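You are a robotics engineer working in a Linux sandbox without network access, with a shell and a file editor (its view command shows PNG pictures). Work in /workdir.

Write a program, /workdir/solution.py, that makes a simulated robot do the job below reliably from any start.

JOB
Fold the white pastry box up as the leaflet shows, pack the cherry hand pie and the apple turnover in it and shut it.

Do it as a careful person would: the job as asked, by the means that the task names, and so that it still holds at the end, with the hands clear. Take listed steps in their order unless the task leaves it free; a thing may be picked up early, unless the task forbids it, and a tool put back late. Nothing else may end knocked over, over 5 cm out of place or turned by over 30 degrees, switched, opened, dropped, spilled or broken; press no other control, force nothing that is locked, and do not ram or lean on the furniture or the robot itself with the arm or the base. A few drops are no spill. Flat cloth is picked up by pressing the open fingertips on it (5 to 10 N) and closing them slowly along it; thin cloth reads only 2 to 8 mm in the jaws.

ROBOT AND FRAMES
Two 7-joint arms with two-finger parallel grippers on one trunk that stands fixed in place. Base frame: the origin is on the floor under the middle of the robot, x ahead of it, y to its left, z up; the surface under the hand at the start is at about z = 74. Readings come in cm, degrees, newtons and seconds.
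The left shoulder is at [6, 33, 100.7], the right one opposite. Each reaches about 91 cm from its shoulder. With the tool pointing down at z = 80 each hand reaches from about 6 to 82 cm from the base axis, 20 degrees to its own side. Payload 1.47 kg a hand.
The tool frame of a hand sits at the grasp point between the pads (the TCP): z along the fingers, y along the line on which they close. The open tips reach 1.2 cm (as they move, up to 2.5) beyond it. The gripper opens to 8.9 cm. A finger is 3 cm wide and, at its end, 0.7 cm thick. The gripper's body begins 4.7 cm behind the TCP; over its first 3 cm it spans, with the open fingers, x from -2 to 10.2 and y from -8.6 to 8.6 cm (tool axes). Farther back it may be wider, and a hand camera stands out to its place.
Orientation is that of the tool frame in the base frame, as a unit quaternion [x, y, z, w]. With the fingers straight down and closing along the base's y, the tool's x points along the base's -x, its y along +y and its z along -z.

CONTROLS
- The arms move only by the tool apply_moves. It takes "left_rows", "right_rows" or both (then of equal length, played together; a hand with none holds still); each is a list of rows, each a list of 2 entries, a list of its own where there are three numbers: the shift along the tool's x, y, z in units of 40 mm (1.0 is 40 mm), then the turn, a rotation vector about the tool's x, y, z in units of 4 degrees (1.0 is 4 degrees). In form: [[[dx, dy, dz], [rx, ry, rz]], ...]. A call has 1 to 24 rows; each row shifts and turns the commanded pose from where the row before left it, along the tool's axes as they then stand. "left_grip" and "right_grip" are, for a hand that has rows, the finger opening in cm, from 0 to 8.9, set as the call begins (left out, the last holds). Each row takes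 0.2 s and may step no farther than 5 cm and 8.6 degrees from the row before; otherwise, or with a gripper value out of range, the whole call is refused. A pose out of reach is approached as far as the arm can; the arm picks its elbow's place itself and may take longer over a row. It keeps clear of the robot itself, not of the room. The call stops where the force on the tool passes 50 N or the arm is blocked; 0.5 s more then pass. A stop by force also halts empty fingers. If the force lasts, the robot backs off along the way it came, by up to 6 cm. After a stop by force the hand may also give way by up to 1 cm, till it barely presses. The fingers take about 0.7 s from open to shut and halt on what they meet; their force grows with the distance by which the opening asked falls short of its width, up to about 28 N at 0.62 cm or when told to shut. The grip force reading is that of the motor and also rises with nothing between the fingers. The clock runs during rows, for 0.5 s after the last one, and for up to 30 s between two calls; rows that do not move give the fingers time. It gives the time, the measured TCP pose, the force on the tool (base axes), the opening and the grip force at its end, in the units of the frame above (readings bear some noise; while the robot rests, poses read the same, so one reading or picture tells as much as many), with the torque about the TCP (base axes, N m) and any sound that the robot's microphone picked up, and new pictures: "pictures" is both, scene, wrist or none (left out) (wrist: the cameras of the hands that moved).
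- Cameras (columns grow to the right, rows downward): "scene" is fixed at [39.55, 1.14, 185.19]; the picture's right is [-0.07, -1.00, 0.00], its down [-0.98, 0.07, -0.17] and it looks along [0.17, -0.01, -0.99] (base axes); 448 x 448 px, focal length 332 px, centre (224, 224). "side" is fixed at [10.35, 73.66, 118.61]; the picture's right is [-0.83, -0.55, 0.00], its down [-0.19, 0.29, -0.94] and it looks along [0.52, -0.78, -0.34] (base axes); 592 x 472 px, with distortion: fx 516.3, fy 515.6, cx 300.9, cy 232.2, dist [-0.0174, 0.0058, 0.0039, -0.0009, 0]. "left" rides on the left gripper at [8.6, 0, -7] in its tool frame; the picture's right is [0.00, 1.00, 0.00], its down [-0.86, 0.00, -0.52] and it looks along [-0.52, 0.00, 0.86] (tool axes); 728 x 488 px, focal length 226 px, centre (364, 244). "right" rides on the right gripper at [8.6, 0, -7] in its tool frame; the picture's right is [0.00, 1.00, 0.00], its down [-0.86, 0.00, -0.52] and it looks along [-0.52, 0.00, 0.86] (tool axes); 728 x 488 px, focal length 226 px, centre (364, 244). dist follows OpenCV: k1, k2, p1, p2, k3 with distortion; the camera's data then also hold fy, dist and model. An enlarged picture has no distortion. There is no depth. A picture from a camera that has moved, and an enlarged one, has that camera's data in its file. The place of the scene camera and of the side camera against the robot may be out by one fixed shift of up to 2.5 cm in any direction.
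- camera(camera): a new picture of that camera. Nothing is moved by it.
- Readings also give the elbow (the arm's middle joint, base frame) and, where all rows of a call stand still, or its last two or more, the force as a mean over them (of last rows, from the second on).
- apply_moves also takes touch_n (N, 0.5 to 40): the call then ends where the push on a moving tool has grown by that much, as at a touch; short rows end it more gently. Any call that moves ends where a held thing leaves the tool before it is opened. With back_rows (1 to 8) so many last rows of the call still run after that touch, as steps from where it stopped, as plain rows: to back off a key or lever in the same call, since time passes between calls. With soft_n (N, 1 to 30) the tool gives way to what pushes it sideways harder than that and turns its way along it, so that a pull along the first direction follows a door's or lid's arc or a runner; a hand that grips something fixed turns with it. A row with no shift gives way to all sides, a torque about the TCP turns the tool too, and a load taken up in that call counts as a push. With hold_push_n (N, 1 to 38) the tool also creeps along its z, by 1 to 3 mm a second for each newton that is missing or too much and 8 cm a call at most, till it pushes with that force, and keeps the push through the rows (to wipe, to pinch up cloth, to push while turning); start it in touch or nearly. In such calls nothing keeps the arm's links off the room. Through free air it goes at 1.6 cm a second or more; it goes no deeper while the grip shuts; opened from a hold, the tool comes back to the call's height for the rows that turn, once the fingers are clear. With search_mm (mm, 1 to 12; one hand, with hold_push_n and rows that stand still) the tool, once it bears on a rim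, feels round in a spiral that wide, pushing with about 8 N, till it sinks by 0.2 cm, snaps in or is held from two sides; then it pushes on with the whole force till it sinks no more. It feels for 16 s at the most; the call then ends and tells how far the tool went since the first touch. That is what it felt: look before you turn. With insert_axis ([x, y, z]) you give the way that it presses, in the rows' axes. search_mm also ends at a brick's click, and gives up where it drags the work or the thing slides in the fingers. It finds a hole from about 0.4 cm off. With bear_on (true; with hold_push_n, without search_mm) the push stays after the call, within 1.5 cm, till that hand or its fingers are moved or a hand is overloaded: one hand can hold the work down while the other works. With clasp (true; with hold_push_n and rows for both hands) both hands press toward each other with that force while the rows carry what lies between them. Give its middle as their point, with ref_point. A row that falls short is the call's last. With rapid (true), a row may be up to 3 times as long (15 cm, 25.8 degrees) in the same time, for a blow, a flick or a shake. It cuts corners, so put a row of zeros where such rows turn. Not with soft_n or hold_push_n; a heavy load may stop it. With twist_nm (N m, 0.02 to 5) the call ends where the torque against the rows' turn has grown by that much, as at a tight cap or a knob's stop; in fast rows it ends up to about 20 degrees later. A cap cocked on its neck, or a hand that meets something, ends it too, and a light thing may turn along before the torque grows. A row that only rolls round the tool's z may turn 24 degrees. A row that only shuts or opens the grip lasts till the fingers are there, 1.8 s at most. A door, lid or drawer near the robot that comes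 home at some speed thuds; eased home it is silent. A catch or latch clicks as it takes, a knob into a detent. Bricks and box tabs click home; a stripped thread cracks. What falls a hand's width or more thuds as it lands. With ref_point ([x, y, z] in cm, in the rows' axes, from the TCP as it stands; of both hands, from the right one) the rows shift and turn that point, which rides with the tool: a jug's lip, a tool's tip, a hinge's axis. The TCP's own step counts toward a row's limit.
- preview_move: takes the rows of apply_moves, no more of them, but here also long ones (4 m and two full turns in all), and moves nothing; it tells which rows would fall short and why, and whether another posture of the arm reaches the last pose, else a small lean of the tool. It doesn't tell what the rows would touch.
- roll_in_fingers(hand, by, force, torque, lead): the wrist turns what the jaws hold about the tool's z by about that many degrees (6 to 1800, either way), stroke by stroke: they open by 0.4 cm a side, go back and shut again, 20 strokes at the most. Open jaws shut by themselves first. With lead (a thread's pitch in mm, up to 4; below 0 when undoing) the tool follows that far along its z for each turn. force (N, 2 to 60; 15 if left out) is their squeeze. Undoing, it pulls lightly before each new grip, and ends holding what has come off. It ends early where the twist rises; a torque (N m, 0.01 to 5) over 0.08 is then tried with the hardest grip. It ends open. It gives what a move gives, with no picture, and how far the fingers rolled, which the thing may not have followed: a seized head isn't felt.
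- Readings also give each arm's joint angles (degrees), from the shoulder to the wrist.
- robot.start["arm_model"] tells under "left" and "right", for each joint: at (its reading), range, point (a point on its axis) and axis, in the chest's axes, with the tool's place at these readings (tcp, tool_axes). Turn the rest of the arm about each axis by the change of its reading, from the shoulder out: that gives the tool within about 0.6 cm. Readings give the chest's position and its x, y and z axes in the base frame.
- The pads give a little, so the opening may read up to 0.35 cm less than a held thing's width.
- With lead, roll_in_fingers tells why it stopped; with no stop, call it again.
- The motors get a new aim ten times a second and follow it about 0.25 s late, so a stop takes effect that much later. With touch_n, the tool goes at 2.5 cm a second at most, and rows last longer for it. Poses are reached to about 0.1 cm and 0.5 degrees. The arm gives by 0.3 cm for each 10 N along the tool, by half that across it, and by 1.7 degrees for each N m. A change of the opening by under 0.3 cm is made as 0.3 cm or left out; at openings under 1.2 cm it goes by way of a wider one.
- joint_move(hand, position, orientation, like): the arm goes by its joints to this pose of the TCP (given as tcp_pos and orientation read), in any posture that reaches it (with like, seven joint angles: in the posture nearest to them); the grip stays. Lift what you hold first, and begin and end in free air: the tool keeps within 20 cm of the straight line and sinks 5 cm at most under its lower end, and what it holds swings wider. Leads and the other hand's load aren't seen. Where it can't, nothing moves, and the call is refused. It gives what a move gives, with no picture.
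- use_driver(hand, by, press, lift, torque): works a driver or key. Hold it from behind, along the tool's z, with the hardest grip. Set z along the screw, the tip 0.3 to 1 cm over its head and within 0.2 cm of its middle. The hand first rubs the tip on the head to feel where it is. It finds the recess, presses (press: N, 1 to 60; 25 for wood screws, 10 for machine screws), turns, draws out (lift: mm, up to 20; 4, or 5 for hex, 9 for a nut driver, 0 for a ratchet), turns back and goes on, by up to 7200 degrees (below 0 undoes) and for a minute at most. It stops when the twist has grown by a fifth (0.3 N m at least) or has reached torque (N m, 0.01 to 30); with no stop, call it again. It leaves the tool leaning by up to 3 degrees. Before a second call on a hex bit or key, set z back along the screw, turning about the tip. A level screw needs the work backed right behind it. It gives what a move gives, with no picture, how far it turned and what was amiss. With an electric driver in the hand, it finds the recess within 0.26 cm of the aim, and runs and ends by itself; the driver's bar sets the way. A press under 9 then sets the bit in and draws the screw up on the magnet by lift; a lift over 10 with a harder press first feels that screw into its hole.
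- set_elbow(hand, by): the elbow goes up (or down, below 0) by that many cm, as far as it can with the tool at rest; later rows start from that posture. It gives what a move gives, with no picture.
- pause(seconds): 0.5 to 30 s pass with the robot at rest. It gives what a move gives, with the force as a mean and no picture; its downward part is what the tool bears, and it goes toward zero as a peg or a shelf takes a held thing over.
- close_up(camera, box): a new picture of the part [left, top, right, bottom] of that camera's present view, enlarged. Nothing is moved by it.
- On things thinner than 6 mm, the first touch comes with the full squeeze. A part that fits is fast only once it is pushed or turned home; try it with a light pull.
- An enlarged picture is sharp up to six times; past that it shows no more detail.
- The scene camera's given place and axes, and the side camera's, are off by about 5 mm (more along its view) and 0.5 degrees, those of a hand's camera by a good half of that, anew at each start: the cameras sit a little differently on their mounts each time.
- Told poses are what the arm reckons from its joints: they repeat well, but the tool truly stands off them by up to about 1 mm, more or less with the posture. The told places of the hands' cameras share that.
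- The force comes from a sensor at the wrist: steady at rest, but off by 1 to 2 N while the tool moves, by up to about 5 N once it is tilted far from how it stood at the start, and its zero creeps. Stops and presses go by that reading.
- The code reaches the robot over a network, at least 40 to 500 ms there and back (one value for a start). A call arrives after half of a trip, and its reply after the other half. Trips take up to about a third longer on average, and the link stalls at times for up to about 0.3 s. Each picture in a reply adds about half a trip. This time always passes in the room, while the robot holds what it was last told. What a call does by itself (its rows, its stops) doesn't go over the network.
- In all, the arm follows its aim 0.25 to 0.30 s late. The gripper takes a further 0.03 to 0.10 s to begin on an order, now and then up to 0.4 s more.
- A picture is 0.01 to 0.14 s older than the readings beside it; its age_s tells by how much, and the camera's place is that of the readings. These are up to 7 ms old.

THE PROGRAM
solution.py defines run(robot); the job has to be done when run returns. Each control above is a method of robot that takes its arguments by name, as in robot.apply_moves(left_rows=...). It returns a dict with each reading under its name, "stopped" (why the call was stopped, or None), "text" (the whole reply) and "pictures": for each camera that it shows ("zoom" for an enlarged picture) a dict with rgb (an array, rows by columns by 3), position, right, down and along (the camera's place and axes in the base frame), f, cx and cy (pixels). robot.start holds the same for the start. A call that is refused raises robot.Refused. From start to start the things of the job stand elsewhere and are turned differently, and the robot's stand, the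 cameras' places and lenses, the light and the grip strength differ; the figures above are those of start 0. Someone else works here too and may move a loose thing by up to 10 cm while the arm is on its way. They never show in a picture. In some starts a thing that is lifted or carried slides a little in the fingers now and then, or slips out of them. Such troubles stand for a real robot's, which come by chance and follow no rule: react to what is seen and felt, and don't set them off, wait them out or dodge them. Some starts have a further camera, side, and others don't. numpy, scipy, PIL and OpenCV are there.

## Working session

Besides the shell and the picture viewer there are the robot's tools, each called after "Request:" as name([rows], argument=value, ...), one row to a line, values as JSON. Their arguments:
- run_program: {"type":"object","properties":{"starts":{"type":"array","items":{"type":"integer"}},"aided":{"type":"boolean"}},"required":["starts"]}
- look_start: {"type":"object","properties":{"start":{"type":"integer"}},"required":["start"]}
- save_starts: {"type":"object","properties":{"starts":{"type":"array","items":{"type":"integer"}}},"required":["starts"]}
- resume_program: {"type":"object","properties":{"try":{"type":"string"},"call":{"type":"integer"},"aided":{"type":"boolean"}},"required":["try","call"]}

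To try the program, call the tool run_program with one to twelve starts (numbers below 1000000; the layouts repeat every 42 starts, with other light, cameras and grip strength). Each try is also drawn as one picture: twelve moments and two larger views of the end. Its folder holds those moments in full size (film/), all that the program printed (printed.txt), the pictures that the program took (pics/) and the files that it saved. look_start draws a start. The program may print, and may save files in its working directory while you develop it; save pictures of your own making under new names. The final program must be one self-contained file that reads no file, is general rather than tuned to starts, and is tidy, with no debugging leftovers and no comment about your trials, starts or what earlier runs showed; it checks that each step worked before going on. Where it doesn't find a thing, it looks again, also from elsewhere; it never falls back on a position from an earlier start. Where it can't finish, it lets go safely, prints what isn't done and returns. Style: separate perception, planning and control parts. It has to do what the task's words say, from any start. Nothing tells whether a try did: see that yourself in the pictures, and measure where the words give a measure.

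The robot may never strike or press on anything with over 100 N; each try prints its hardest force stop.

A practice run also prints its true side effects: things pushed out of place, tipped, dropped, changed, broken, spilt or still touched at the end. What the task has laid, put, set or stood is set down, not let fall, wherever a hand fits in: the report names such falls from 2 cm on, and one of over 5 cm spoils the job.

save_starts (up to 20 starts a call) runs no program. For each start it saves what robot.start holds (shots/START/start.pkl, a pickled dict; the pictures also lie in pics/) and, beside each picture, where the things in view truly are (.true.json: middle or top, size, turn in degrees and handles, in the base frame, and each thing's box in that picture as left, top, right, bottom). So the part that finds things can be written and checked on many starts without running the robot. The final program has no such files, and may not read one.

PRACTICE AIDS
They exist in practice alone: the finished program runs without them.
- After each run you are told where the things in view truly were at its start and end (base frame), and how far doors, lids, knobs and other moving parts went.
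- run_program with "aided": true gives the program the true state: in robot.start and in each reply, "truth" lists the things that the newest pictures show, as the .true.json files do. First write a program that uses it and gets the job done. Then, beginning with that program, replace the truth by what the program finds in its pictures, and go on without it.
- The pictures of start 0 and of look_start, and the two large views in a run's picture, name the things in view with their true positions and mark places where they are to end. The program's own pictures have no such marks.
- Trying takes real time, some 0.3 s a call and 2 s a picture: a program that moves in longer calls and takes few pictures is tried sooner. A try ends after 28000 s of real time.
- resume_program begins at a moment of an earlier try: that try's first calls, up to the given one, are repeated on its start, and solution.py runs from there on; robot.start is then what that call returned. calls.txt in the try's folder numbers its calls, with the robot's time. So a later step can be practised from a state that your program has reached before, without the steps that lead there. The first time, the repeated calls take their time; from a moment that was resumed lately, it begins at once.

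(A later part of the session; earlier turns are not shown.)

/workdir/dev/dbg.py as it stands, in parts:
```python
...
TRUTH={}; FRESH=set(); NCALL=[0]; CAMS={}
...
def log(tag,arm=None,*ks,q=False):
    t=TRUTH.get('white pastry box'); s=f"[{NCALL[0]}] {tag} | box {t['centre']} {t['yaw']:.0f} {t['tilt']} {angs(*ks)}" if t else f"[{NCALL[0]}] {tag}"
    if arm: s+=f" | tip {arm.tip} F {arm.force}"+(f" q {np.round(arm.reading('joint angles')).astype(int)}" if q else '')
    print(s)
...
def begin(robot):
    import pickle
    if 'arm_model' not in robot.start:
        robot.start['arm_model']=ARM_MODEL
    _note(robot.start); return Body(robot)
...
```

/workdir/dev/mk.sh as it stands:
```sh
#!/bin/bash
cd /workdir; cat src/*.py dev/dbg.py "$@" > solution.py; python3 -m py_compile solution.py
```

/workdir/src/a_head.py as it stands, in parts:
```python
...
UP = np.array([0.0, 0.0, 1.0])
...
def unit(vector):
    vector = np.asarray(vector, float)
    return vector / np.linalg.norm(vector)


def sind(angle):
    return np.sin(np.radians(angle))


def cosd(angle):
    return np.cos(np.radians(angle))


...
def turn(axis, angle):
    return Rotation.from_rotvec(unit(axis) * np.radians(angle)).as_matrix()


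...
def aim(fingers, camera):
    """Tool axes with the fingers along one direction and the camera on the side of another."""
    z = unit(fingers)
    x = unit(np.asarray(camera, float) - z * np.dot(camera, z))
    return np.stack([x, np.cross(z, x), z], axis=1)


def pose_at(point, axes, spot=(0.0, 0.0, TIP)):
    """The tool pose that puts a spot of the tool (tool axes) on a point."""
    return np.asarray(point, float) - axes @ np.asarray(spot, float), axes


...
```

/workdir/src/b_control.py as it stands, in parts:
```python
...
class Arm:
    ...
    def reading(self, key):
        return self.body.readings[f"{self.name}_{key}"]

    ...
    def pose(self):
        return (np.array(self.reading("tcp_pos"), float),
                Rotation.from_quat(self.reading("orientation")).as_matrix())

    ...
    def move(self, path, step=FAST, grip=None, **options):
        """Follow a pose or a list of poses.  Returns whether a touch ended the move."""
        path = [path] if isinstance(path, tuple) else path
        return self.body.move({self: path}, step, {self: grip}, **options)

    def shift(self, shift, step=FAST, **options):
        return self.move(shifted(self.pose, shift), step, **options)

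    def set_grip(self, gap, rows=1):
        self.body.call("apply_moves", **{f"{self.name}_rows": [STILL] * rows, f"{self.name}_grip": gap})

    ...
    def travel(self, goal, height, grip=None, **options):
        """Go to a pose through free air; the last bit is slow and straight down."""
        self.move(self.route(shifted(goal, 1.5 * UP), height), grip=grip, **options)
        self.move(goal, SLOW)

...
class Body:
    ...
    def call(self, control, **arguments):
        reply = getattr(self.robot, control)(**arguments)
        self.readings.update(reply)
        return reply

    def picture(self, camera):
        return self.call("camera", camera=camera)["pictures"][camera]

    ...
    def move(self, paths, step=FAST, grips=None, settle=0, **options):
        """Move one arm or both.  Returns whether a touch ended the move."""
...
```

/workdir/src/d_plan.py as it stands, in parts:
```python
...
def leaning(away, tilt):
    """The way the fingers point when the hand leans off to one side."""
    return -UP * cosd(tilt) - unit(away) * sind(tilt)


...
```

View /workdir/pics/m0.png

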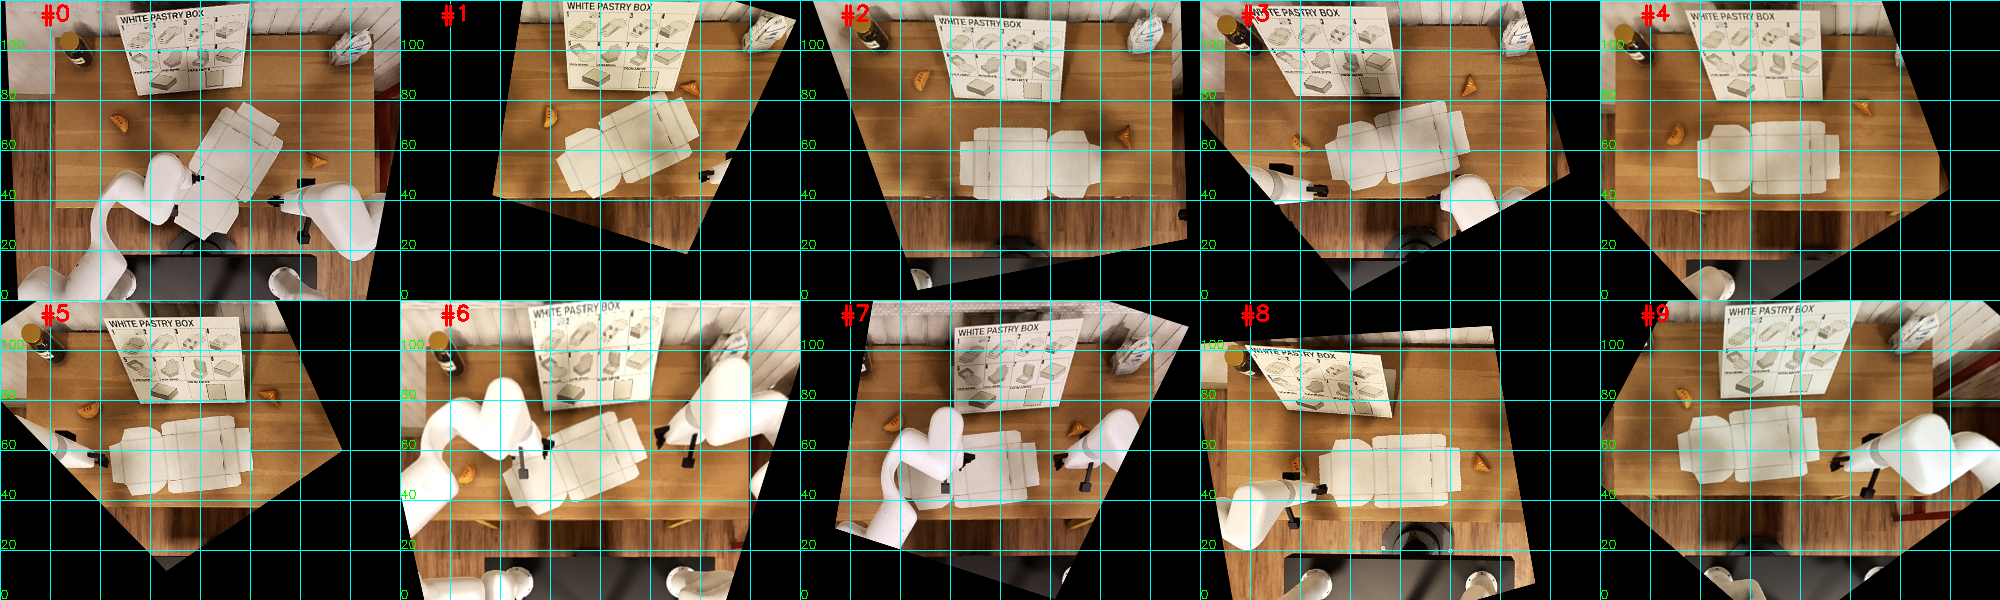

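View /workdir/pics/m1.png

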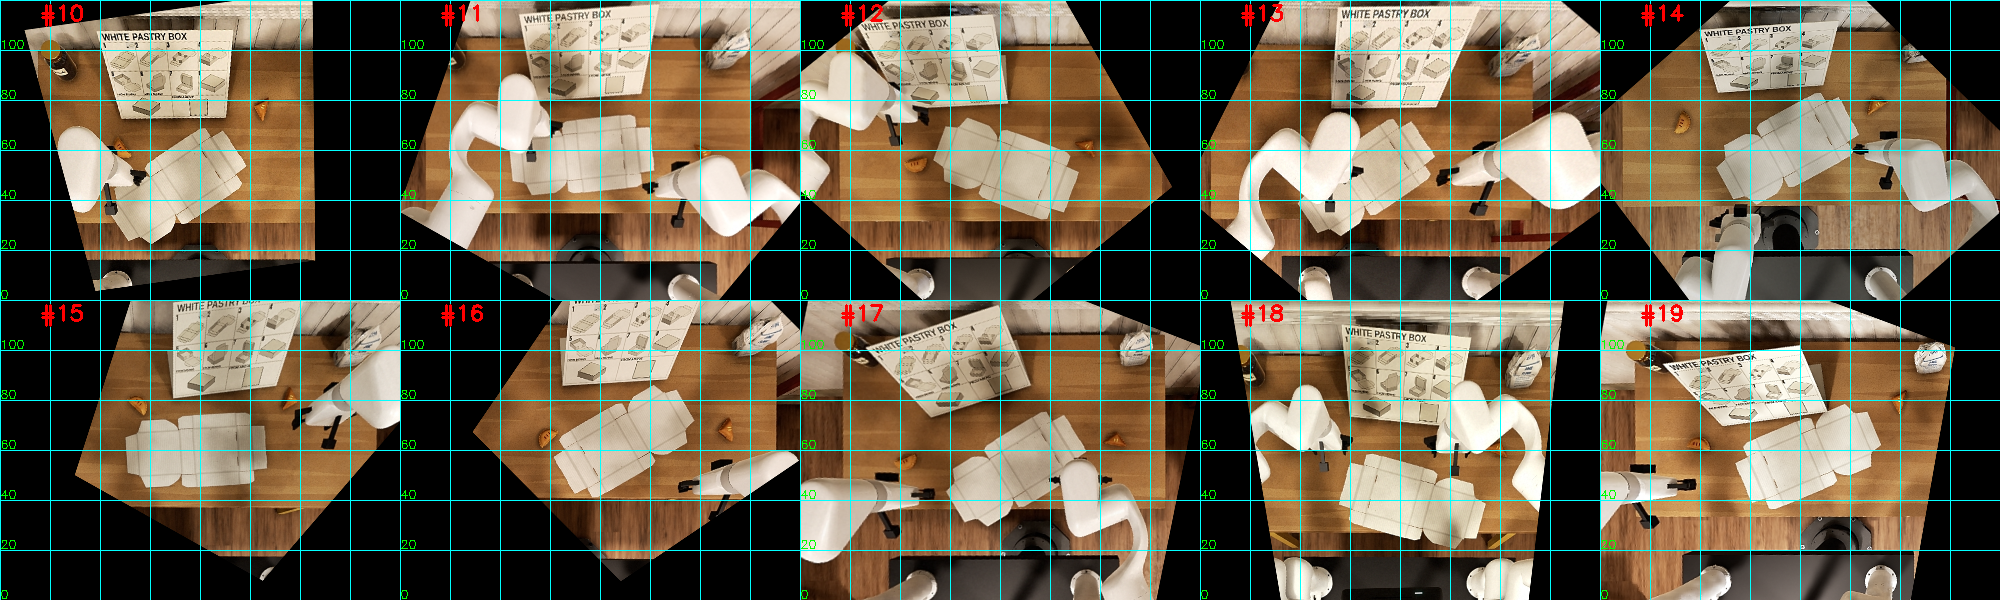

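```bash
cd /workdir && cat > dev/p1.py <<'EOF'
def run(robot):
    b=begin(robot); b.picture('scene')
    def tr(n): t=TRUTH[n]; return f"{t['centre']} {t['yaw']} tilt {t['tilt']} size {t['size']} {[ (k,v) for k,v in t.items() if k not in ('name','centre','yaw','tilt','size','box','foot_top_z')]}"
    R=b.right
    t=TRUTH['apple turnover']; c=np.array([*t['centre'][:2],74.0]); out=unit([*(c-R.kinematics.shoulder)[:2],0])
    ax=aim(leaning(-out,30),out)
    R.travel(pose_at(c+7*out+1.1*UP,ax),88,grip=3); log('rake at',R,q=True); b.picture('right')
    R.shift(-12*out,1.0); log('raked',R); b.picture('right'); print(tr('apple turnover'))
    R.shift(2*out+10*UP)
    for arm,name in ((b.left,'cherry hand pie'),(b.right,'apple turnover')):
        t=TRUTH[name]; c=np.array([*t['centre'][:2],74.0]); d=np.array([cosd(t['yaw']),sind(t['yaw']),0]); d*=np.sign(d[0])
        ax=aim(-UP,d)
        arm.travel((c+12*UP,ax),90,grip=8.9); b.picture(arm.name)
        arm.move((c+2.6*UP,ax),1.5,grip=7); b.picture(arm.name); log('down',arm); print(tr(name))
        g=6.1
        while g>3.4:
            arm.set_grip(g,2); f=arm.reading('grasp_force'); print(round(g,2),arm.gap,f,arm.force)
            if f>2.5: break
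            g-=0.3
        b.call('pause',seconds=1); print('pause',arm.gap,arm.reading('grasp_force'),arm.force)
        arm.shift(1.5*UP,0.5,settle=3); b.picture(arm.name); print('lifted',arm.gap,arm.reading('grasp_force'),arm.force,tr(name))
        arm.shift([-6,0,0],2); arm.move((arm.pose[0],turn(UP,40)@ax),settle=3); b.picture(arm.name); print('moved',arm.gap,arm.reading('grasp_force'),arm.force,tr(name))
        arm.shift(-1.5*UP,0.5); arm.set_grip(g+1.2,2); arm.shift(10*UP); b.picture(arm.name); print('put',tr(name))
EOF
dev/mk.sh dev/p1.py
```

```text
(no output)
```

Request:
run_program(starts=[4,5], aided=true)

```text
start 4: the program ran to its end; ended at 93 s after 52 calls; force stops 0; side effects: none; picture: runs/034_start4/film.png
truly, at the start (base frame, cm): white pastry box middle [57.3, 5.6, 74.1], turned 1.0 degrees; cherry hand pie middle [65.4, 49.8, 75.0], turned 150.0 degrees; white pastry box inside top [57.3, 5.7, 74.2], turned 1.0 degrees; apple turnover middle [78.4, -24.9, 75.0], turned -129.0 degrees
truly, at the end (base frame, cm): white pastry box middle [57.3, 5.6, 74.1], turned 1.0 degrees; cherry hand pie middle [59.3, 49.8, 75.0], turned -170.0 degrees; white pastry box inside top [57.3, 5.7, 74.2], turned 1.0 degrees; apple turnover middle [64.1, -26.0, 75.0], turned -81.0 degrees; white pastry box lid flap middle [56.5, 39.4, 74.1], turned to 0.0 degrees (shut 90.0, open 0.0); white pastry box inner wall middle [57.7, -11.9, 74.1], turned to -0.0 degrees (shut 90.0, open 0.0); white pastry box wall top middle [57.7, -9.0, 74.1], turned to -0.0 degrees (shut 90.0, open 0.0); white pastry box right front ear middle [69.4, -5.8, 74.1], turned to -0.0 degrees (shut 90.0, open 0.0); white pastry box front wall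 middle [57.6, -6.1, 74.1], turned to -0.0 degrees (shut 90.0, open 0.0); white pastry box lid middle [56.7, 28.6, 74.1], turned to 0.0 degrees (shut 90.0, open 0.0); white pastry box right lid wing middle [67.6, 29.2, 74.1], turned to 0.0 degrees (shut 90.0, open 0.0); white pastry box left lid wing middle [45.8, 28.7, 74.1], turned to 0.0 degrees (shut 90.0, open 0.0); white pastry box left front ear middle [45.8, -6.3, 74.1], turned to -0.0 degrees (shut 90.0, open 0.0); white pastry box right side middle [69.1, 5.9, 74.1], turned to 0.0 degrees (shut 90.0, open 0.0); white pastry box back wall middle [57.0, 17.3, 74.1], turned to -0.0 degrees (shut 90.0, open 0.0); white pastry box right back ear middle [68.8, 17.5, 74.1], turned to 0.0 degrees (shut 90.0, open 0.0)
truly, parts that move: white pastry box right front ear turns from 90 (shut) to 0 (open) degrees: -0 at the start, -0 to -0 on the way, -0 at the end; white pastry box inner wall turns from 90 (shut) to 0 (open) degrees: -0 at the start, -0 to -0 on the way, -0 at the end; white pastry box wall top turns from 90 (shut) to 0 (open) degrees: -0 at the start, -0 to -0 on the way, -0 at the end; white pastry box front wall turns from 90 (shut) to 0 (open) degrees: -0 at the start, -0 to -0 on the way, -0 at the end; white pastry box right side turns from 90 (shut) to 0 (open) degrees: 0 at the start, 0 to 0 on the way, 0 at the end; white pastry box left front ear turns from 90 (shut) to 0 (open) degrees: -0 at the start, -0 to -0 on the way, -0 at the end; white pastry box right back ear turns from 90 (shut) to 0 (open) degrees: 0 at the start, 0 to 0 on the way, 0 at the end; white pastry box left side turns from 90 (shut) to 0 (open) degrees: 0 at the start, 0 to 0 on the way, 0 at the end
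[4] rake at | box [57.3, 5.6, 74.1] 1 0  | tip [ 85.39 -24.13  75.22] F [ 0.  -0.1  0.2] q [  2  61   7  68 -12  21   6]
[6] raked | box [57.3, 5.6, 74.1] 1 0  | tip [ 73.44 -25.56  75.17] F [ 0.  -0.8  0.1]
[70.1, -26.1, 75.0] -121.0 tilt 0 size [9.5, 5.1, 2.0] []
[14] down | box [57.3, 5.6, 74.1] 1 0  | tip [65.39 49.77 74.1 ] F [-0.1  0.   0.2]
[65.4, 49.8, 75.0] 150.0 tilt 0 size [9.3, 4.9, 2.0] []
6.1 6.09 0.0 [-0.2  0.   0.2]
5.8 5.81 0.1 [-0.1 -0.1  0.2]
5.5 5.47 0.0 [-0.2  0.   0.1]
5.2 5.2 0.0 [-0.3 -0.1  0.1]
4.9 4.9 0.1 [-0.3 -0.1  0.2]
4.6 4.62 1.3 [-0.2 -0.1  0.4]
4.3 4.35 2.8 [0.1 0.1 0.2]
pause 4.35 2.0 [0.  0.1 0.6]
lifted 4.35 1.9 [-0.2 -0.2 -0.3] [65.3, 49.9, 76.5] 150.0 tilt 1 size [9.3, 4.9, 2.0] []
moved 4.35 2.4 [-0.3  0.2 -0.3] [59.3, 49.8, 76.5] -170.0 tilt 1 size [9.3, 4.9, 2.0] []
put [59.3, 49.8, 75.0] -170.0 tilt 0 size [9.3, 4.9, 2.0] []
[36] down | box [57.3, 5.6, 74.1] 1 0  | tip [ 70.07 -25.97  74.12] F [ 0.2 -0.3 -0.1]
[70.1, -26.1, 75.0] -121.0 tilt 0 size [9.5, 5.1, 2.0] []
6.1 6.09 0.1 [ 0.  -0.3  0.2]
5.8 5.81 0.1 [ 0.  -0.3  0.1]
5.5 5.47 0.0 [ 0.  -0.4  0.1]
5.2 5.2 0.0 [ 0.  -0.3  0.1]
4.9 4.93 0.8 [ 0.  -0.5  0.4]
4.6 4.59 2.9 [ 0.2 -0.3  0.9]
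pause 4.59 2.2 [ 0.2 -0.2  1.1]
lifted 4.59 2.2 [ 0.1 -0.3 -0.6] [70.1, -26.0, 76.4] -121.0 tilt 0 size [9.5, 5.1, 2.0] []
moved 4.59 1.8 [-0.2  0.  -0.6] [64.1, -26.1, 76.5] -81.0 tilt 0 size [9.5, 5.1, 2.0] []
put [64.1, -26.0, 75.0] -81.0 tilt 0 size [9.5, 5.1, 2.0] []

start 5: the program ran to its end; ended at 63 s after 52 calls; force stops 0; side effects: none; picture: runs/034_start5/film.png
truly, at the start (base frame, cm): white pastry box middle [57.6, -0.3, 74.1], turned 7.0 degrees; cherry hand pie middle [74.4, 44.0, 75.0], turned 111.0 degrees; white pastry box inside top [57.5, -0.2, 74.2], turned 7.0 degrees; apple turnover middle [81.4, -28.7, 75.0], turned -127.0 degrees; white pastry box left lid wing middle [44.1, 21.7, 74.1], turned to 0.0 degrees (shut 90.0, open 0.0); white pastry box lid middle [54.9, 22.5, 74.1], turned to 0.0 degrees (shut 90.0, open 0.0); white pastry box lid flap middle [53.7, 33.3, 74.1], turned to 0.0 degrees (shut 90.0, open 0.0); white pastry box left back ear middle [44.5, 9.9, 74.1], turned to 0.0 degrees (shut 90.0, open 0.0); white pastry box back wall middle [56.2, 11.3, 74.1], turned to -0.0 degrees (shut 90.0, open 0.0); white pastry box right lid wing middle [65.7, 24.2, 74.1], turned to 0.0 degrees (shut 90.0, open 0.0); white pastry box right back ear middle [67.9, 12.6, 74.1], turned to 0.0 degrees (shut 90.0, open 0.0); white pastry box left side middle [45.8, -1.6, 74.1], turned to 0.0 degrees (shut 90.0, open 0.0); white pastry box right side middle [69.3, 1.0, 74.1], turned to 0.0 degrees (shut 90.0, open 0.0)
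truly, at the end (base frame, cm): white pastry box middle [57.6, -0.3, 74.1], turned 7.0 degrees; cherry hand pie middle [68.4, 44.0, 75.0], turned 150.0 degrees; white pastry box inside top [57.5, -0.2, 74.2], turned 7.0 degrees; apple turnover middle [67.0, -29.4, 75.0], turned -84.0 degrees; white pastry box inner wall middle [59.6, -17.7, 74.1], turned to -0.0 degrees (shut 90.0, open 0.0); white pastry box wall top middle [59.2, -14.8, 74.1], turned to -0.0 degrees (shut 90.0, open 0.0); white pastry box lid flap middle [53.7, 33.3, 74.1], turned to 0.0 degrees (shut 90.0, open 0.0); white pastry box right front ear middle [70.6, -10.5, 74.1], turned to -0.0 degrees (shut 90.0, open 0.0); white pastry box front wall middle [58.9, -11.9, 74.1], turned to -0.0 degrees (shut 90.0, open 0.0); white pastry box right lid wing middle [65.7, 24.2, 74.1], turned to 0.0 degrees (shut 90.0, open 0.0); white pastry box lid middle [54.9, 22.5, 74.1], turned to 0.0 degrees (shut 90.0, open 0.0); white pastry box left front ear middle [47.2, -13.2, 74.1], turned to -0.0 degrees (shut 90.0, open 0.0); currants jar middle [97.5, 58.0, 80.2], turned -95.0 degrees; white pastry box right side middle [69.3, 1.0, 74.1], turned to 0.0 degrees (shut 90.0, open 0.0); white pastry box right back ear middle [67.9, 12.6, 74.1], turned to 0.0 degrees (shut 90.0, open 0.0); white pastry box left lid wing middle [44.1, 21.7, 74.1], turned to 0.0 degrees (shut 90.0, open 0.0)
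truly, parts that move: white pastry box left lid wing turns from 90 (shut) to 0 (open) degrees: 0 at the start, 0 to 0 on the way, 0 at the end; white pastry box lid turns from 90 (shut) to 0 (open) degrees: 0 at the start, 0 to 0 on the way, 0 at the end; white pastry box lid flap turns from 90 (shut) to 0 (open) degrees: 0 at the start, 0 to 0 on the way, 0 at the end; white pastry box left back ear turns from 90 (shut) to 0 (open) degrees: 0 at the start, 0 to 0 on the way, 0 at the end; white pastry box back wall turns from 90 (shut) to 0 (open) degrees: -0 at the start, -0 to -0 on the way, -0 at the end; white pastry box right lid wing turns from 90 (shut) to 0 (open) degrees: 0 at the start, 0 to 0 on the way, 0 at the end; white pastry box right back ear turns from 90 (shut) to 0 (open) degrees: 0 at the start, 0 to 0 on the way, 0 at the end; white pastry box left side turns from 90 (shut) to 0 (open) degrees: 0 at the start, 0 to 0 on the way, 0 at the end
[4] rake at | box [57.6, -0.3, 74.1] 7 0  | tip [ 88.46 -28.41  75.19] F [-0.1 -0.2  0.3] q [ -6  71  19  51 -28  31  12]
[6] raked | box [57.6, -0.3, 74.1] 7 0  | tip [ 76.37 -29.06  75.17] F [0.6 0.1 0.8]
[73.0, -29.4, 75.0] -124.0 tilt 0 size [9.5, 5.1, 2.0] []
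[13] down | box [57.6, -0.3, 74.1] 7 0  | tip [74.35 44.14 74.21] F [0.2 0.  0.1]
[74.4, 44.0, 75.0] 111.0 tilt 0 size [9.3, 4.9, 2.0] []
6.1 6.08 0.1 [0.1 0.  0.3]
5.8 5.8 0.0 [0.1 0.1 0.3]
5.5 5.47 0.0 [0.1 0.1 0.2]
5.2 5.21 0.2 [0.1 0.  0.2]
4.9 4.88 0.1 [0.1 0.  0.2]
4.6 4.63 1.2 [0.4 0.1 0.6]
4.3 4.49 3.7 [0.3 0.2 0.8]
pause 4.49 2.9 [0.2 0.1 1.2]
lifted 4.49 2.4 [ 0.1  0.  -0.4] [74.4, 44.0, 76.4] 111.0 tilt 0 size [9.3, 4.9, 2.0] []
moved 4.49 2.6 [ 0.   0.  -0.2] [68.4, 44.0, 76.4] 151.0 tilt 0 size [9.3, 4.9, 2.0] []
put [68.4, 44.0, 75.0] 150.0 tilt 0 size [9.3, 4.9, 2.0] []
[35] down | box [57.6, -0.3, 74.1] 7 0  | tip [ 73.01 -29.34  74.16] F [ 0.1 -0.1  0.3]
[73.0, -29.4, 75.0] -124.0 tilt 0 size [9.5, 5.1, 2.0] []
6.1 6.08 0.0 [ 0.1 -0.2  0.1]
5.8 5.76 0.1 [ 0.1 -0.1  0.2]
5.5 5.47 0.0 [ 0.2 -0.2  0.2]
5.2 5.16 0.0 [ 0.2 -0.2  0.2]
4.9 4.92 1.2 [ 0.  -0.2  0.4]
4.6 4.72 1.7 [-0.1 -0.2  0.8]
4.3 4.51 4.9 [-0.3 -0.2  0.8]
pause 4.51 4.1 [-0.2 -0.2  0.9]
lifted 4.51 4.5 [ 0.   0.  -0.5] [73.0, -29.4, 76.4] -124.0 tilt 1 size [9.5, 5.1, 2.0] []
moved 4.51 5.0 [ 0.2 -0.1 -0.4] [67.0, -29.4, 76.5] -84.0 tilt 1 size [9.5, 5.1, 2.0] []
put [67.0, -29.4, 75.0] -84.0 tilt 0 size [9.5, 5.1, 2.0] []
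```

```bash
cd /workdir; ls runs | tail -3; ls runs/$(ls runs | tail -1) runs/$(ls runs | tail -1)/pics | head -40
```

```text
033_start4
034_start4
034_start5
runs/034_start5:
calls.txt
film
film.png
pics
printed.txt
solution.py

runs/034_start5/pics:
000_left.json
000_left.png
000_right.json
000_right.png
000_scene.json
000_scene.png
000_side.json
000_side.png
001_scene.json
001_scene.png
006_right.json
006_right.png
009_right.json
009_right.png
014_left.json
014_left.png
016_left.json
016_left.png
028_left.json
028_left.png
032_left.json
032_left.png
036_left.json
036_left.png
040_right.json
040_right.png
042_right.json
042_right.png
054_right.json
054_right.png
058_right.json
```

```bash
cd /workdir && python3 -c "
from PIL import Image
import glob
fs=['034_start4/pics/014_left','034_start4/pics/028_left','034_start5/pics/009_right','034_start5/pics/036_left','034_start5/pics/040_right','034_start5/pics/054_right']
import os
print(sorted(os.listdir('runs/034_start4/pics')))
ims=[]
for f in fs:
    p='runs/'+f+'.png'
    if os.path.exists(p): ims.append(Image.open(p))
o=Image.new('RGB',(728*2,488*3))
for i,im in enumerate(ims): o.paste(im,(728*(i%2),488*(i//2)))
o.save('pics/m.png')"; cat runs/034_start5/pics/014_left.json
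```

```text
['000_left.json', '000_left.png', '000_right.json', '000_right.png', '000_scene.json', '000_scene.png', '000_side.json', '000_side.png', '001_scene.json', '001_scene.png', '006_right.json', '006_right.png', '009_right.json', '009_right.png', '015_left.json', '015_left.png', '018_left.json', '018_left.png', '031_left.json', '031_left.png', '035_left.json', '035_left.png', '040_left.json', '040_left.png', '044_right.json', '044_right.png', '046_right.json', '046_right.png', '058_right.json', '058_right.png', '061_right.json', '061_right.png', '067_right.json', '067_right.png']
{"position": [77.42, 35.93, 92.89], "right": [-0.9347, -0.3554, 0.0033], "down": [-0.3025, 0.8006, 0.5173], "along": [-0.1865, 0.4825, -0.8558], "f": 226.2, "cx": 364.0, "cy": 244.0, "age_s": 0.04}
```

View /workdir/pics/m.png

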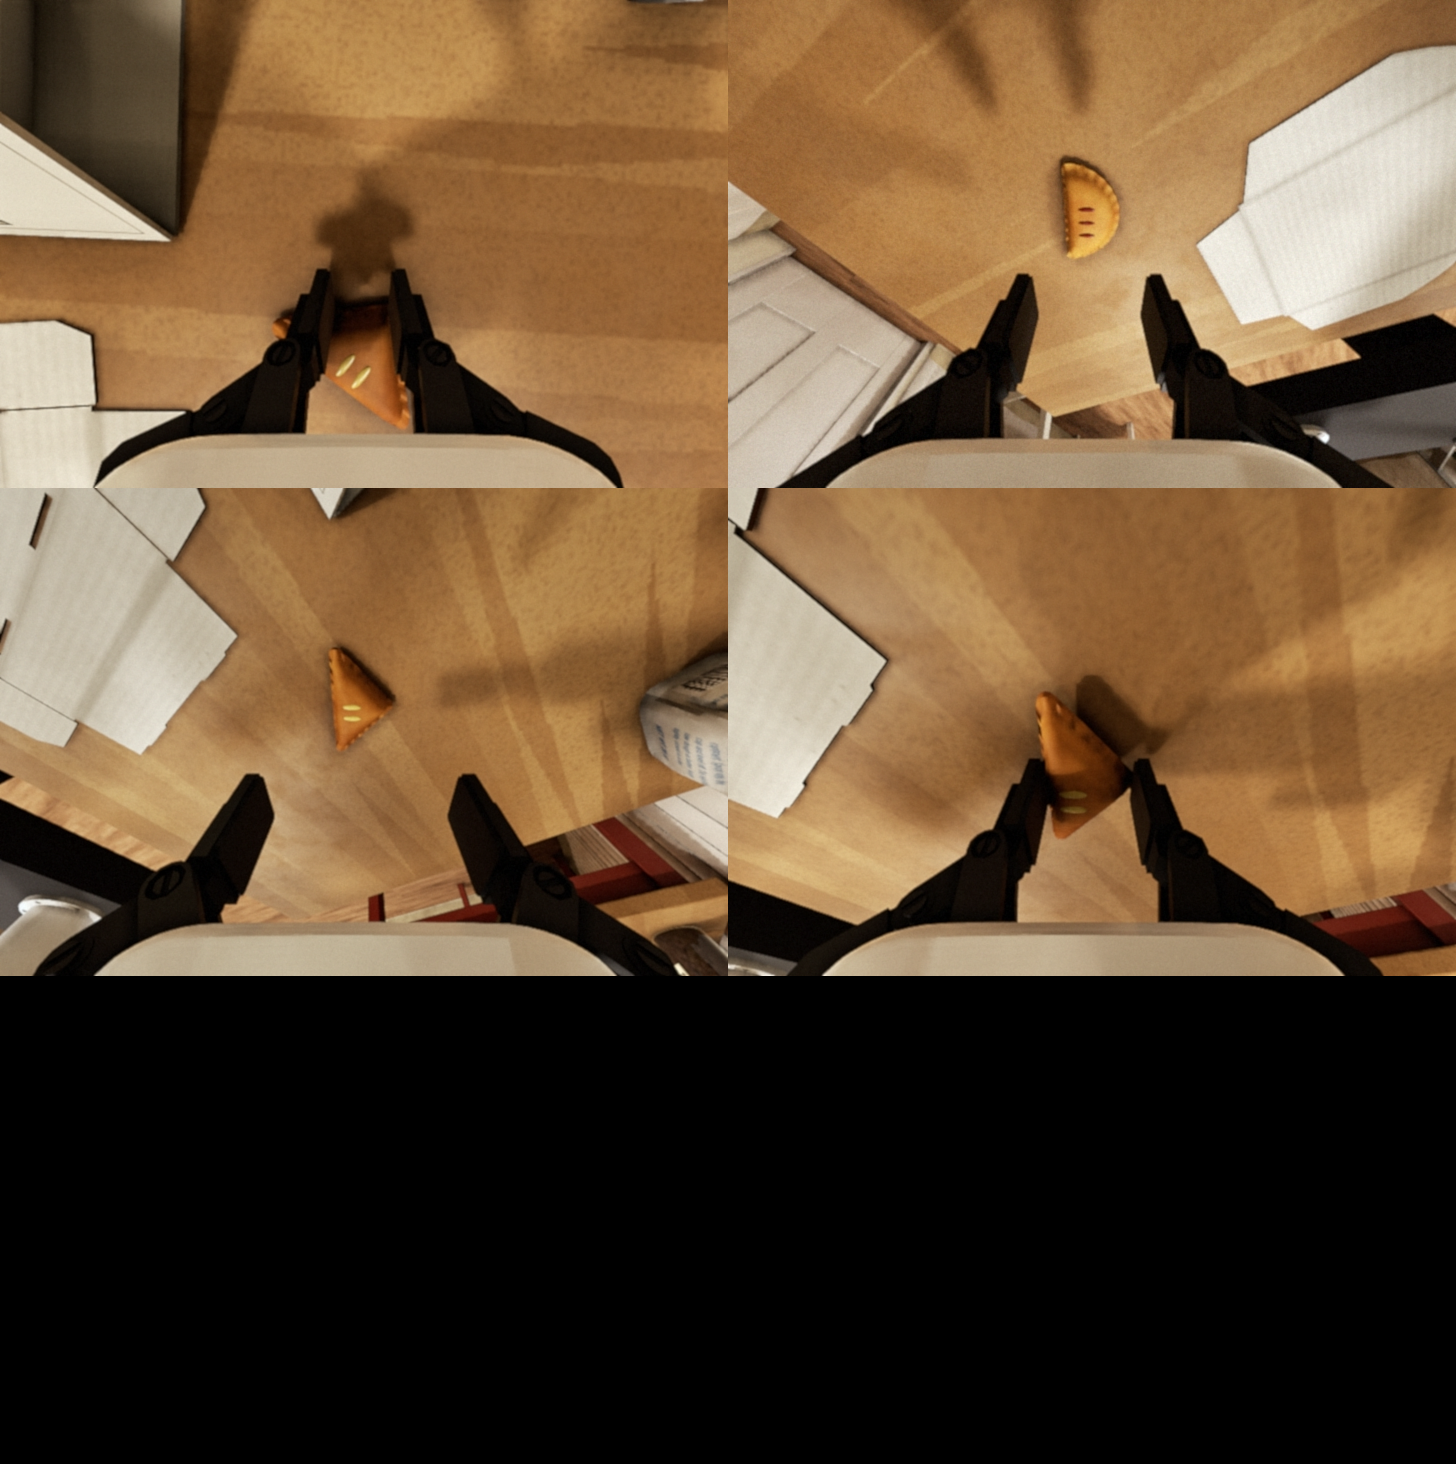

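```bash
cd /workdir && for r in runs/0*; do e=$(for f in dev/e*.py; do python3 - "$f" "$r" <<'EOF'
import sys
a=open(sys.argv[1]).read()[-400:]; b=open(sys.argv[2]+'/solution.py').read()[-400:]
if a==b: print(sys.argv[1][4:-3],end=' ')
EOF
done); echo "$r $e $(wc -l < $r/calls.txt)"; done 2>/dev/null | tr '\n' ';'
```

```text
runs/002_start0  3;runs/003_start0  19;runs/004_start4 e1  43;runs/005_start4 e2  37;runs/006_start4 e3  54;runs/007_start4 e4  55;runs/008_start4  44;runs/009_start4 e5  42;runs/010_start4 e6  27;runs/011_start4 e7  56;runs/012_start4 e8  96;runs/013_start4 e9  140;runs/014_start4 e10  150;runs/015_start4 e11  169;runs/016_start4 e12  180;runs/017_start4 e13  193;runs/018_start4 e14  209;runs/019_start4 e15  244;runs/020_start4 e16  270;runs/021_start4 e17  299;runs/022_start4 e18  293;runs/023_start4 e19 e20  333;runs/024_start4 e19 e20  315;runs/025_start4 e19 e20  348;runs/026_start4 e21  348;runs/027_start4 e22  360;runs/028_start4 e23  324;runs/029_start4  361;runs/030_start4 e24  362;runs/031_start4 e25  277;runs/032_start4 e26  115;runs/033_start4 e27  304;runs/034_start4  52;runs/034_start5  52;
```

```bash
cd /workdir && for r in 013 014 015 017 018; do echo "## $r"; cut -c1-175 runs/${r}_start4/printed.txt | sed 's/| box //; s/74\.[0-9]\]/]/' | head -34; done
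```

```text
## 013
[4] hold [50.7, -6.9, ] -1 0 LS=78 RS=77 LFE=80 RFE=79 LBE=77 RBE=80 LID=-2 | tip [ 50.45 -19.88  74.19] F [-5.5 -4.  15.2] q [ 10  18   2 132  29  29 -12]
[8] pinch [50.7, -6.9, ] -1 0 LS=78 RS=77 LFE=80 RFE=79 LBE=77 RBE=80 LID=-2 | tip [41.22 -4.64 75.96] F [-1.3  0.8 -0.6] q [ 12  22  37 140  33  -4  96]
0.2
[11] T [50.8, -8.9, 79.7] -1 39 LS=78 RS=77 LFE=79 RFE=78 LBE=77 RBE=80 FW=39 LID=-2 | tip [41.23 -8.24 82.46] F [-1.6  4.5  1. ] q [ 71  28 -17 102 -12  58 146]
[17] after T [50.7, -7.1, ] -1 0 LS=78 RS=77 LFE=79 RFE=78 LBE=77 RBE=80 FW=13 BW=2 LID=-2 | tip [39.68 -4.59 82.79] F [ 0.3 -0.3 -0.9]
[20] hold [51.0, -7.4, ] -1 0 LS=78 RS=77 LFE=79 RFE=78 LBE=77 RBE=80 FW=13 BW=2 LID=-2 | tip [51.03 -4.27 74.58] F [-4.8  5.7 19.8]
[21] F at [51.0, -7.4, ] -1 0 LS=78 RS=77 LFE=79 RFE=78 LBE=77 RBE=80 FW=13 BW=2 LID=-2 | tip [ 50.71 -29.87  74.52] F [-1.1  0.1  5.2] q [  2  18  -6 131  38  38  5
[23] FW50 [51.1, -7.5, ] -1 0 LS=78 RS=77 LFE=79 RFE=78 LBE=77 RBE=80 FW=44 WT=7 IW=6 BW=2 LID=-2 | tip [ 50.59 -24.23  79.99] F [ 0.1 -0.8 -0.4]
[25] FW90 [51.1, -7.5, ] -1 0 LS=78 RS=77 LFE=89 RFE=88 LBE=77 RBE=80 FW=86 WT=6 IW=6 BW=2 LID=-2 | tip [ 50.88 -17.85  82.82] F [-0.3 -1.1  0.4]
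[27] roll45 [51.1, -7.5, ] -1 0 LS=73 RS=73 LFE=129 RFE=128 LBE=77 RBE=80 FW=102 WT=11 IW=10 BW=2 LID=-2 | tip [ 50.83 -14.97  81.78] F [ 0.  -1.1  1.6]
[29] roll90 [51.1, -7.5, ] -1 0 LS=67 RS=67 LFE=155 RFE=154 LBE=77 RBE=80 FW=121 WT=12 IW=8 BW=2 LID=-2 | tip [ 50.97 -13.79  79.49] F [ 0.3 -0.6  4. ]
[31] rel [51.1, -7.5, ] -1 0 LS=70 RS=69 LFE=88 RFE=88 LBE=77 RBE=80 FW=65 WT=3 BW=2 LID=-2 | tip [ 50.64 -24.43  83.32] F [ 0.2 -0.5 -0.1]
[33] jaws [51.2, -7.6, ] -1 0 LS=70 RS=69 LFE=88 RFE=88 LBE=77 RBE=80 FW=65 WT=3 BW=2 LID=-2 | tip [ 50.62 -26.68  80.56] F [0.5 0.2 0.5] q [  0  10  -2 131  36  46 
[35] push [51.2, -7.6, ] -1 0 LS=71 RS=70 LFE=138 RFE=137 LBE=77 RBE=80 FW=109 WT=7 IW=5 BW=2 LID=-2 | tip [ 50.93 -15.86  80.6 ] F [ 0.  -1.   0.3]
[37] down [51.2, -7.6, ] -1 0 LS=67 RS=67 LFE=155 RFE=154 LBE=77 RBE=80 FW=121 WT=24 IW=10 BW=2 LID=-2 | tip [ 50.92 -14.58  78.37] F [0.7 0.7 4.5]
[39] gap4.4 [51.2, -7.6, ] -1 0 LS=63 RS=63 LFE=161 RFE=161 LBE=77 RBE=80 FW=128 WT=52 IW=10 BW=2 LID=-2 | tip [ 50.98 -14.24  77.46] F [1.5 3.6 6.8]
4.49 3.2
[41] gap3.6 [51.2, -7.6, ] -1 0 LS=62 RS=62 LFE=171 RFE=171 LBE=77 RBE=80 FW=128 WT=97 BW=2 LID=-2 | tip [ 50.97 -14.34  77.2 ] F [-2.6  6.6 18.6]
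3.81 6.5
[43] gap2.6 [51.2, -7.7, ] -1 0 LS=62 RS=62 LFE=171 RFE=171 LBE=77 RBE=80 FW=128 WT=111 IW=-17 BW=2 LID=-2 | tip [ 51.01 -14.08  77.43] F [-9.5 15.5 40.9]
2.92 10.5
Traceback (most recent call last):
  File "solution.py", line 397, in run
    F.move([jaw_pose(B,-9.15,w,g,tilt,-1)],0.5,grip=g,settle=2); snap(b,V,40); log(f'gap{g}',F); print(F.gap,F.reading('grasp_force'))
    ~~~~~~^^^^^^^^^^^^^^^^^^^^^^^^^^^^^^^^^^^^^^^^^^^^^^^^^^^^^
  File "solution.py", line 192, in move
    return self.body.move({self: path}, step, {self: grip}, **options)
           ~~~~~~~~~~~~~~^^^^^^^^^^^^^^^^^^^^^^^^^^^^^^^^^^^^^^^^^^^^^
  File "solution.py", line 281, in move
    raise Trouble(f"a move was stopped ({stopped})")
## 014
[4] rel [51.1, -7.5, ] -1 0 LS=78 RS=77 LFE=80 RFE=79 LBE=77 RBE=80 FW=44 BW=2 LID=-2 | tip [ 50.7  -26.9   84.82] F [ 0.  -0.4  0.1]
[8] hold [51.4, -7.9, ] -1 0 LS=78 RS=77 LFE=80 RFE=79 LBE=77 RBE=80 FW=43 BW=2 LID=-2 | tip [51.49 -2.86 74.7 ] F [-4.3  6.4 19.3] q [ 15  32  20 116  29  24  94]
[12] pinch [51.4, -8.0, ] -1 0 LS=78 RS=77 LFE=80 RFE=79 LBE=77 RBE=80 FW=49 BW=2 LID=-2 | tip [ 51.14 -22.93  80.76] F [-1.7 -1.2  0.8] q [ -3  16  -3 128  55  56 -
0.2
[14] turned [51.5, -8.1, ] -1 0 LS=78 RS=77 LFE=80 RFE=79 LBE=77 RBE=80 FW=29 WT=12 IW=80 BW=2 LID=-2 | tip [ 51.23 -20.5   79.74] F [-2.5 -4.1  4.4] q [ 35  24  -8 
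[18] let go [51.5, -8.1, ] -1 0 LS=78 RS=77 LFE=80 RFE=79 LBE=77 RBE=80 FW=44 IW=40 BW=2 LID=-2 | tip [ 51.17 -21.65  85.1 ] F [0.  0.  0.2] q [ 15   5  -3 127   8  
[19] jaws [51.5, -8.1, ] -1 0 LS=78 RS=77 LFE=80 RFE=79 LBE=77 RBE=80 FW=44 IW=40 BW=2 LID=-2 | tip [ 51.04 -27.17  80.14] F [ 0.  -0.1  0.2] q [  3  12  -7 130  38 
[21] push 55 60 [51.5, -8.1, ] -1 0 LS=78 RS=77 LFE=83 RFE=83 LBE=77 RBE=80 FW=65 WT=2 IW=47 BW=2 LID=-2 | tip [ 51.14 -20.86  81.56] F [-0.2 -0.6  0.5]
[23] push 70 75 [51.5, -8.2, ] -1 0 LS=78 RS=77 LFE=87 RFE=87 LBE=77 RBE=80 FW=79 WT=4 IW=58 BW=2 LID=-2 | tip [ 51.2  -17.92  80.97] F [ 0.5 -0.8  0.6]
[25] push 82 90 [51.5, -8.2, ] -1 0 LS=79 RS=79 LFE=99 RFE=100 LBE=77 RBE=80 FW=91 WT=6 IW=70 BW=2 LID=-2 | tip [ 51.29 -15.85  79.55] F [0.6 0.  2.7]
[27] push 85 105 [51.5, -8.2, ] -1 0 LS=80 RS=80 LFE=102 RFE=103 LBE=77 RBE=80 FW=92 WT=8 IW=76 BW=2 LID=-2 | tip [ 51.3  -15.38  78.98] F [-4.8 -1.4 15.6]
[29] gap4.4 True [51.5, -8.2, ] -1 0 LS=82 RS=82 LFE=102 RFE=103 LBE=77 RBE=80 FW=92 WT=9 IW=81 BW=2 LID=-2 | tip [ 51.33 -15.05  78.95] F [-0.7 -4.1  4.6]
4.32 3.2
## 015
[2] jaws [51.5, -8.1, ] -1 0 LS=78 RS=77 LFE=80 RFE=79 LBE=77 RBE=80 FW=44 IW=40 BW=2 LID=-2 | tip [ 51.23 -27.41  80.09] F [-0.1 -0.4  0.1] q [  3  12  -7 129  38  
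[5] push -9 7.6 [51.5, -8.1, ] -1 0 LS=78 LFE=86 RFE=86 FW=75 WT=4 IW=54 | tip [ 51.22 -19.4   80.57] F [ 0.2 -0.7  0.5]
[7] push -6.6 7.0 [51.5, -8.2, ] -1 0 LS=78 LFE=95 RFE=96 FW=90 WT=5 IW=60 | tip [ 51.33 -16.9   79.95] F [-0.5 -0.7  0.9]
[9] push -5.8 6.0 [51.5, -8.2, ] -1 0 LS=80 LFE=98 RFE=98 FW=92 WT=7 IW=71 | tip [ 51.45 -16.17  79.28] F [-2.8 -1.5  7.6]
[11] push -5.5 5.0 [51.5, -8.2, ] -1 0 LS=84 LFE=98 RFE=98 FW=91 WT=8 IW=90 | tip [ 51.45 -15.71  78.35] F [-2.8  0.9 11.2]
[13] push -5.2 4.0 [51.5, -8.2, ] -1 0 LS=86 LFE=90 RFE=90 FW=89 WT=8 IW=116 | tip [ 51.22 -15.9   76.67] F [1.  2.3 0.9]
[15] push -5.0 3.0 [51.5, -8.2, ] -1 0 LS=86 LFE=90 RFE=90 FW=89 WT=8 IW=117 | tip [ 51.42 -15.64  76.62] F [ 0.8 -0.1  0.9]
[17] push -5.0 2.3 [51.5, -8.2, ] -1 0 LS=86 LFE=90 RFE=90 FW=90 WT=9 IW=123 | tip [ 51.37 -15.59  76.05] F [-0.8  1.3  0.5]
[19] gap4.0 [51.5, -8.2, ] -1 0 LS=86 LFE=90 RFE=90 FW=90 WT=14 IW=125 | tip [ 51.37 -15.68  76.07] F [-0.1  3.   0.9]
4.01 1.4
[21] gap3.0 [51.5, -8.3, ] -1 0 LS=87 LFE=90 RFE=90 FW=90 WT=22 IW=128 | tip [ 51.35 -16.04  75.8 ] F [ 1.1  3.7 -0.2]
3.09 2.0
[23] gap2.0 [51.5, -8.3, ] -1 0 LS=88 LFE=90 RFE=90 FW=90 WT=35 IW=128 | tip [ 51.3  -16.5   75.52] F [ 0.1  3.5 -0.4]
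1.9 1.5
[25] gap1.3 [51.5, -8.3, ] -1 0 LS=88 LFE=90 RFE=90 FW=90 WT=44 IW=127 | tip [ 51.33 -16.84  75.34] F [-1.5  2.6  1. ]
1.36 1.1
[27] pinch [51.6, -8.3, ] -1 0 LS=88 LFE=90 RFE=90 FW=90 WT=53 IW=126 | tip [ 51.37 -17.04  75.28] F [-2.3 -0.8  2.8]
0.65 27.7
[30] end [51.6, -8.3, ] -1 0 LS=88 RS=87 LFE=86 RFE=86 LBE=77 RBE=80 FW=52 WT=25 IW=76 BW=2 LID=-2 | tip [ 51.35 -17.01  83.18] F [-0.1 -0.1  0.1]
## 017
[6] loose [51.6, -8.3, ] -1 0 LS=88 LFE=90 RFE=90 FW=90 WT=51 IW=126 | tip [ 56.9  -17.08  75.46] F [ 0.4 -0.7  0.1]
0.82 2.4
[8] L over [51.6, -8.3, ] -1 0 LS=88 RS=88 LFE=90 RFE=90 LBE=77 RBE=80 FW=90 WT=52 IW=125 BW=2 LID=-2 | tip [ 46.42 -17.05  81.15] F [ 0.2 -0.6 -0.5] q [ 48  28   3 
[10] touch [51.6, -8.3, ] -1 0 LS=88 LFE=90 RFE=90 FW=90 WT=52 IW=125 | tip [ 46.46 -16.85  79.92] F [ 0.5 -0.2  0.6]
[12] down [51.6, -8.3, ] -1 0 LS=88 LFE=90 RFE=90 FW=90 WT=52 IW=125 | tip [ 46.47 -16.89  79.87] F [-0.8  1.1  3.9]
0.75 1.6
[14] down [51.6, -8.3, ] -1 0 LS=88 LFE=90 RFE=90 FW=90 WT=53 IW=125 | tip [ 46.46 -16.96  79.82] F [-1.2  1.6  7.3]
0.75 1.5
[16] down [51.6, -8.3, ] -1 1 LS=88 LFE=90 RFE=90 FW=90 WT=53 IW=124 | tip [ 46.46 -17.03  79.8 ] F [-3.4  3.1 11.4]
0.82 2.1
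[18] down [51.6, -8.3, ] -1 1 LS=88 LFE=90 RFE=90 FW=90 WT=55 IW=123 | tip [ 46.48 -17.07  79.78] F [-4.   4.  14.9]
0.82 2.0
[20] down [51.6, -8.3, ] -1 1 LS=88 LFE=90 RFE=90 FW=90 WT=62 IW=117 | tip [ 46.5  -17.11  79.77] F [-4.8  4.7 17. ]
0.75 2.6
[22] squeeze [51.6, -8.4, ] 0 0 LS=88 LFE=90 RFE=90 FW=90 WT=66 IW=114 | tip [ 56.96 -17.2   75.46] F [ 1.7 -3.2  0.2]
0.65 28.0
[25] open [51.6, -9.3, ] -1 0 LS=88 LFE=90 RFE=90 FW=88 WT=48 IW=103 | tip [ 56.9  -17.05  75.48] F [-0.2  0.1  0.7]
[27] end [51.7, -9.4, ] -1 0 LS=88 RS=87 LFE=86 RFE=86 LBE=77 RBE=79 FW=52 WT=34 IW=76 BW=2 LID=-2 | tip [ 56.93 -17.    83.51] F [-0.2  0.2  0. ]
## 018
   !! 2 heard: click, click
[4] down [51.6, -8.4, ] 0 1 LS=89 LFE=90 RFE=90 FW=90 WT=90 IW=91 | tip [ 46.54 -17.14  79.56] F [-5.1  5.4 18.5]
0.75 1.7 [ 2.2 -3.5 -0.7]
[6] down [51.6, -8.4, ] 0 2 LS=89 LFE=90 RFE=90 FW=90 WT=90 IW=91 | tip [ 46.59 -17.24  79.57] F [-6.3  6.  22.2]
0.75 2.1 [ 2.5 -3.9 -0.9]
[8] down [51.5, -8.4, ] 0 2 LS=89 LFE=90 RFE=90 FW=90 WT=90 IW=90 | tip [ 46.64 -17.29  79.55] F [-6.7  6.4 25.8]
0.82 2.3 [ 3.1 -4.  -1.2]
[10] down [51.5, -8.5, ] 1 2 LS=89 LFE=90 RFE=90 FW=90 WT=92 IW=89 | tip [ 46.65 -17.4   79.56] F [-7.1  6.8 29.2]
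0.85 4.1 [ 3.6 -4.2 -1.3]
[12] down [51.5, -8.5, ] 1 2 LS=90 LFE=90 RFE=90 FW=90 WT=94 IW=86 | tip [ 46.69 -17.46  79.54] F [-7.3  7.2 31.8]
0.85 4.2 [ 4.2 -4.4 -1.6]
[14] down [51.5, -8.6, ] 1 3 LS=90 LFE=90 RFE=90 FW=90 WT=98 IW=83 | tip [ 46.7  -17.57  79.48] F [-8.5  8.  35.2]
0.92 5.2 [ 4.5 -5.2  0.1]
[16] down [51.5, -8.6, ] 1 3 LS=90 LFE=90 RFE=90 FW=90 WT=98 IW=82 | tip [ 46.7  -17.62  79.47] F [-9.3  8.2 38.8]
0.95 5.5 [ 4.6 -5.5 -0.1]
[18] squeeze [51.5, -8.6, ] 1 3 LS=90 LFE=90 RFE=90 FW=90 WT=98 IW=82 | tip [ 57.03 -17.4   75.46] F [ 4.4 -5.6 -0.1]
0.95 5.6
[21] open [51.7, -8.2, ] -1 0 LS=90 LFE=90 RFE=90 FW=90 WT=95 IW=84 | tip [ 56.87 -17.06  75.47] F [-0.2  0.1 -0.1]
[23] end [51.7, -8.2, ] -1 0 LS=90 RS=90 LFE=90 RFE=90 LBE=77 RBE=79 FW=90 WT=95 IW=84 BW=2 LID=-2 | tip [ 56.87 -17.04  83.43] F [ 0.3  0.2 -0.5]
```

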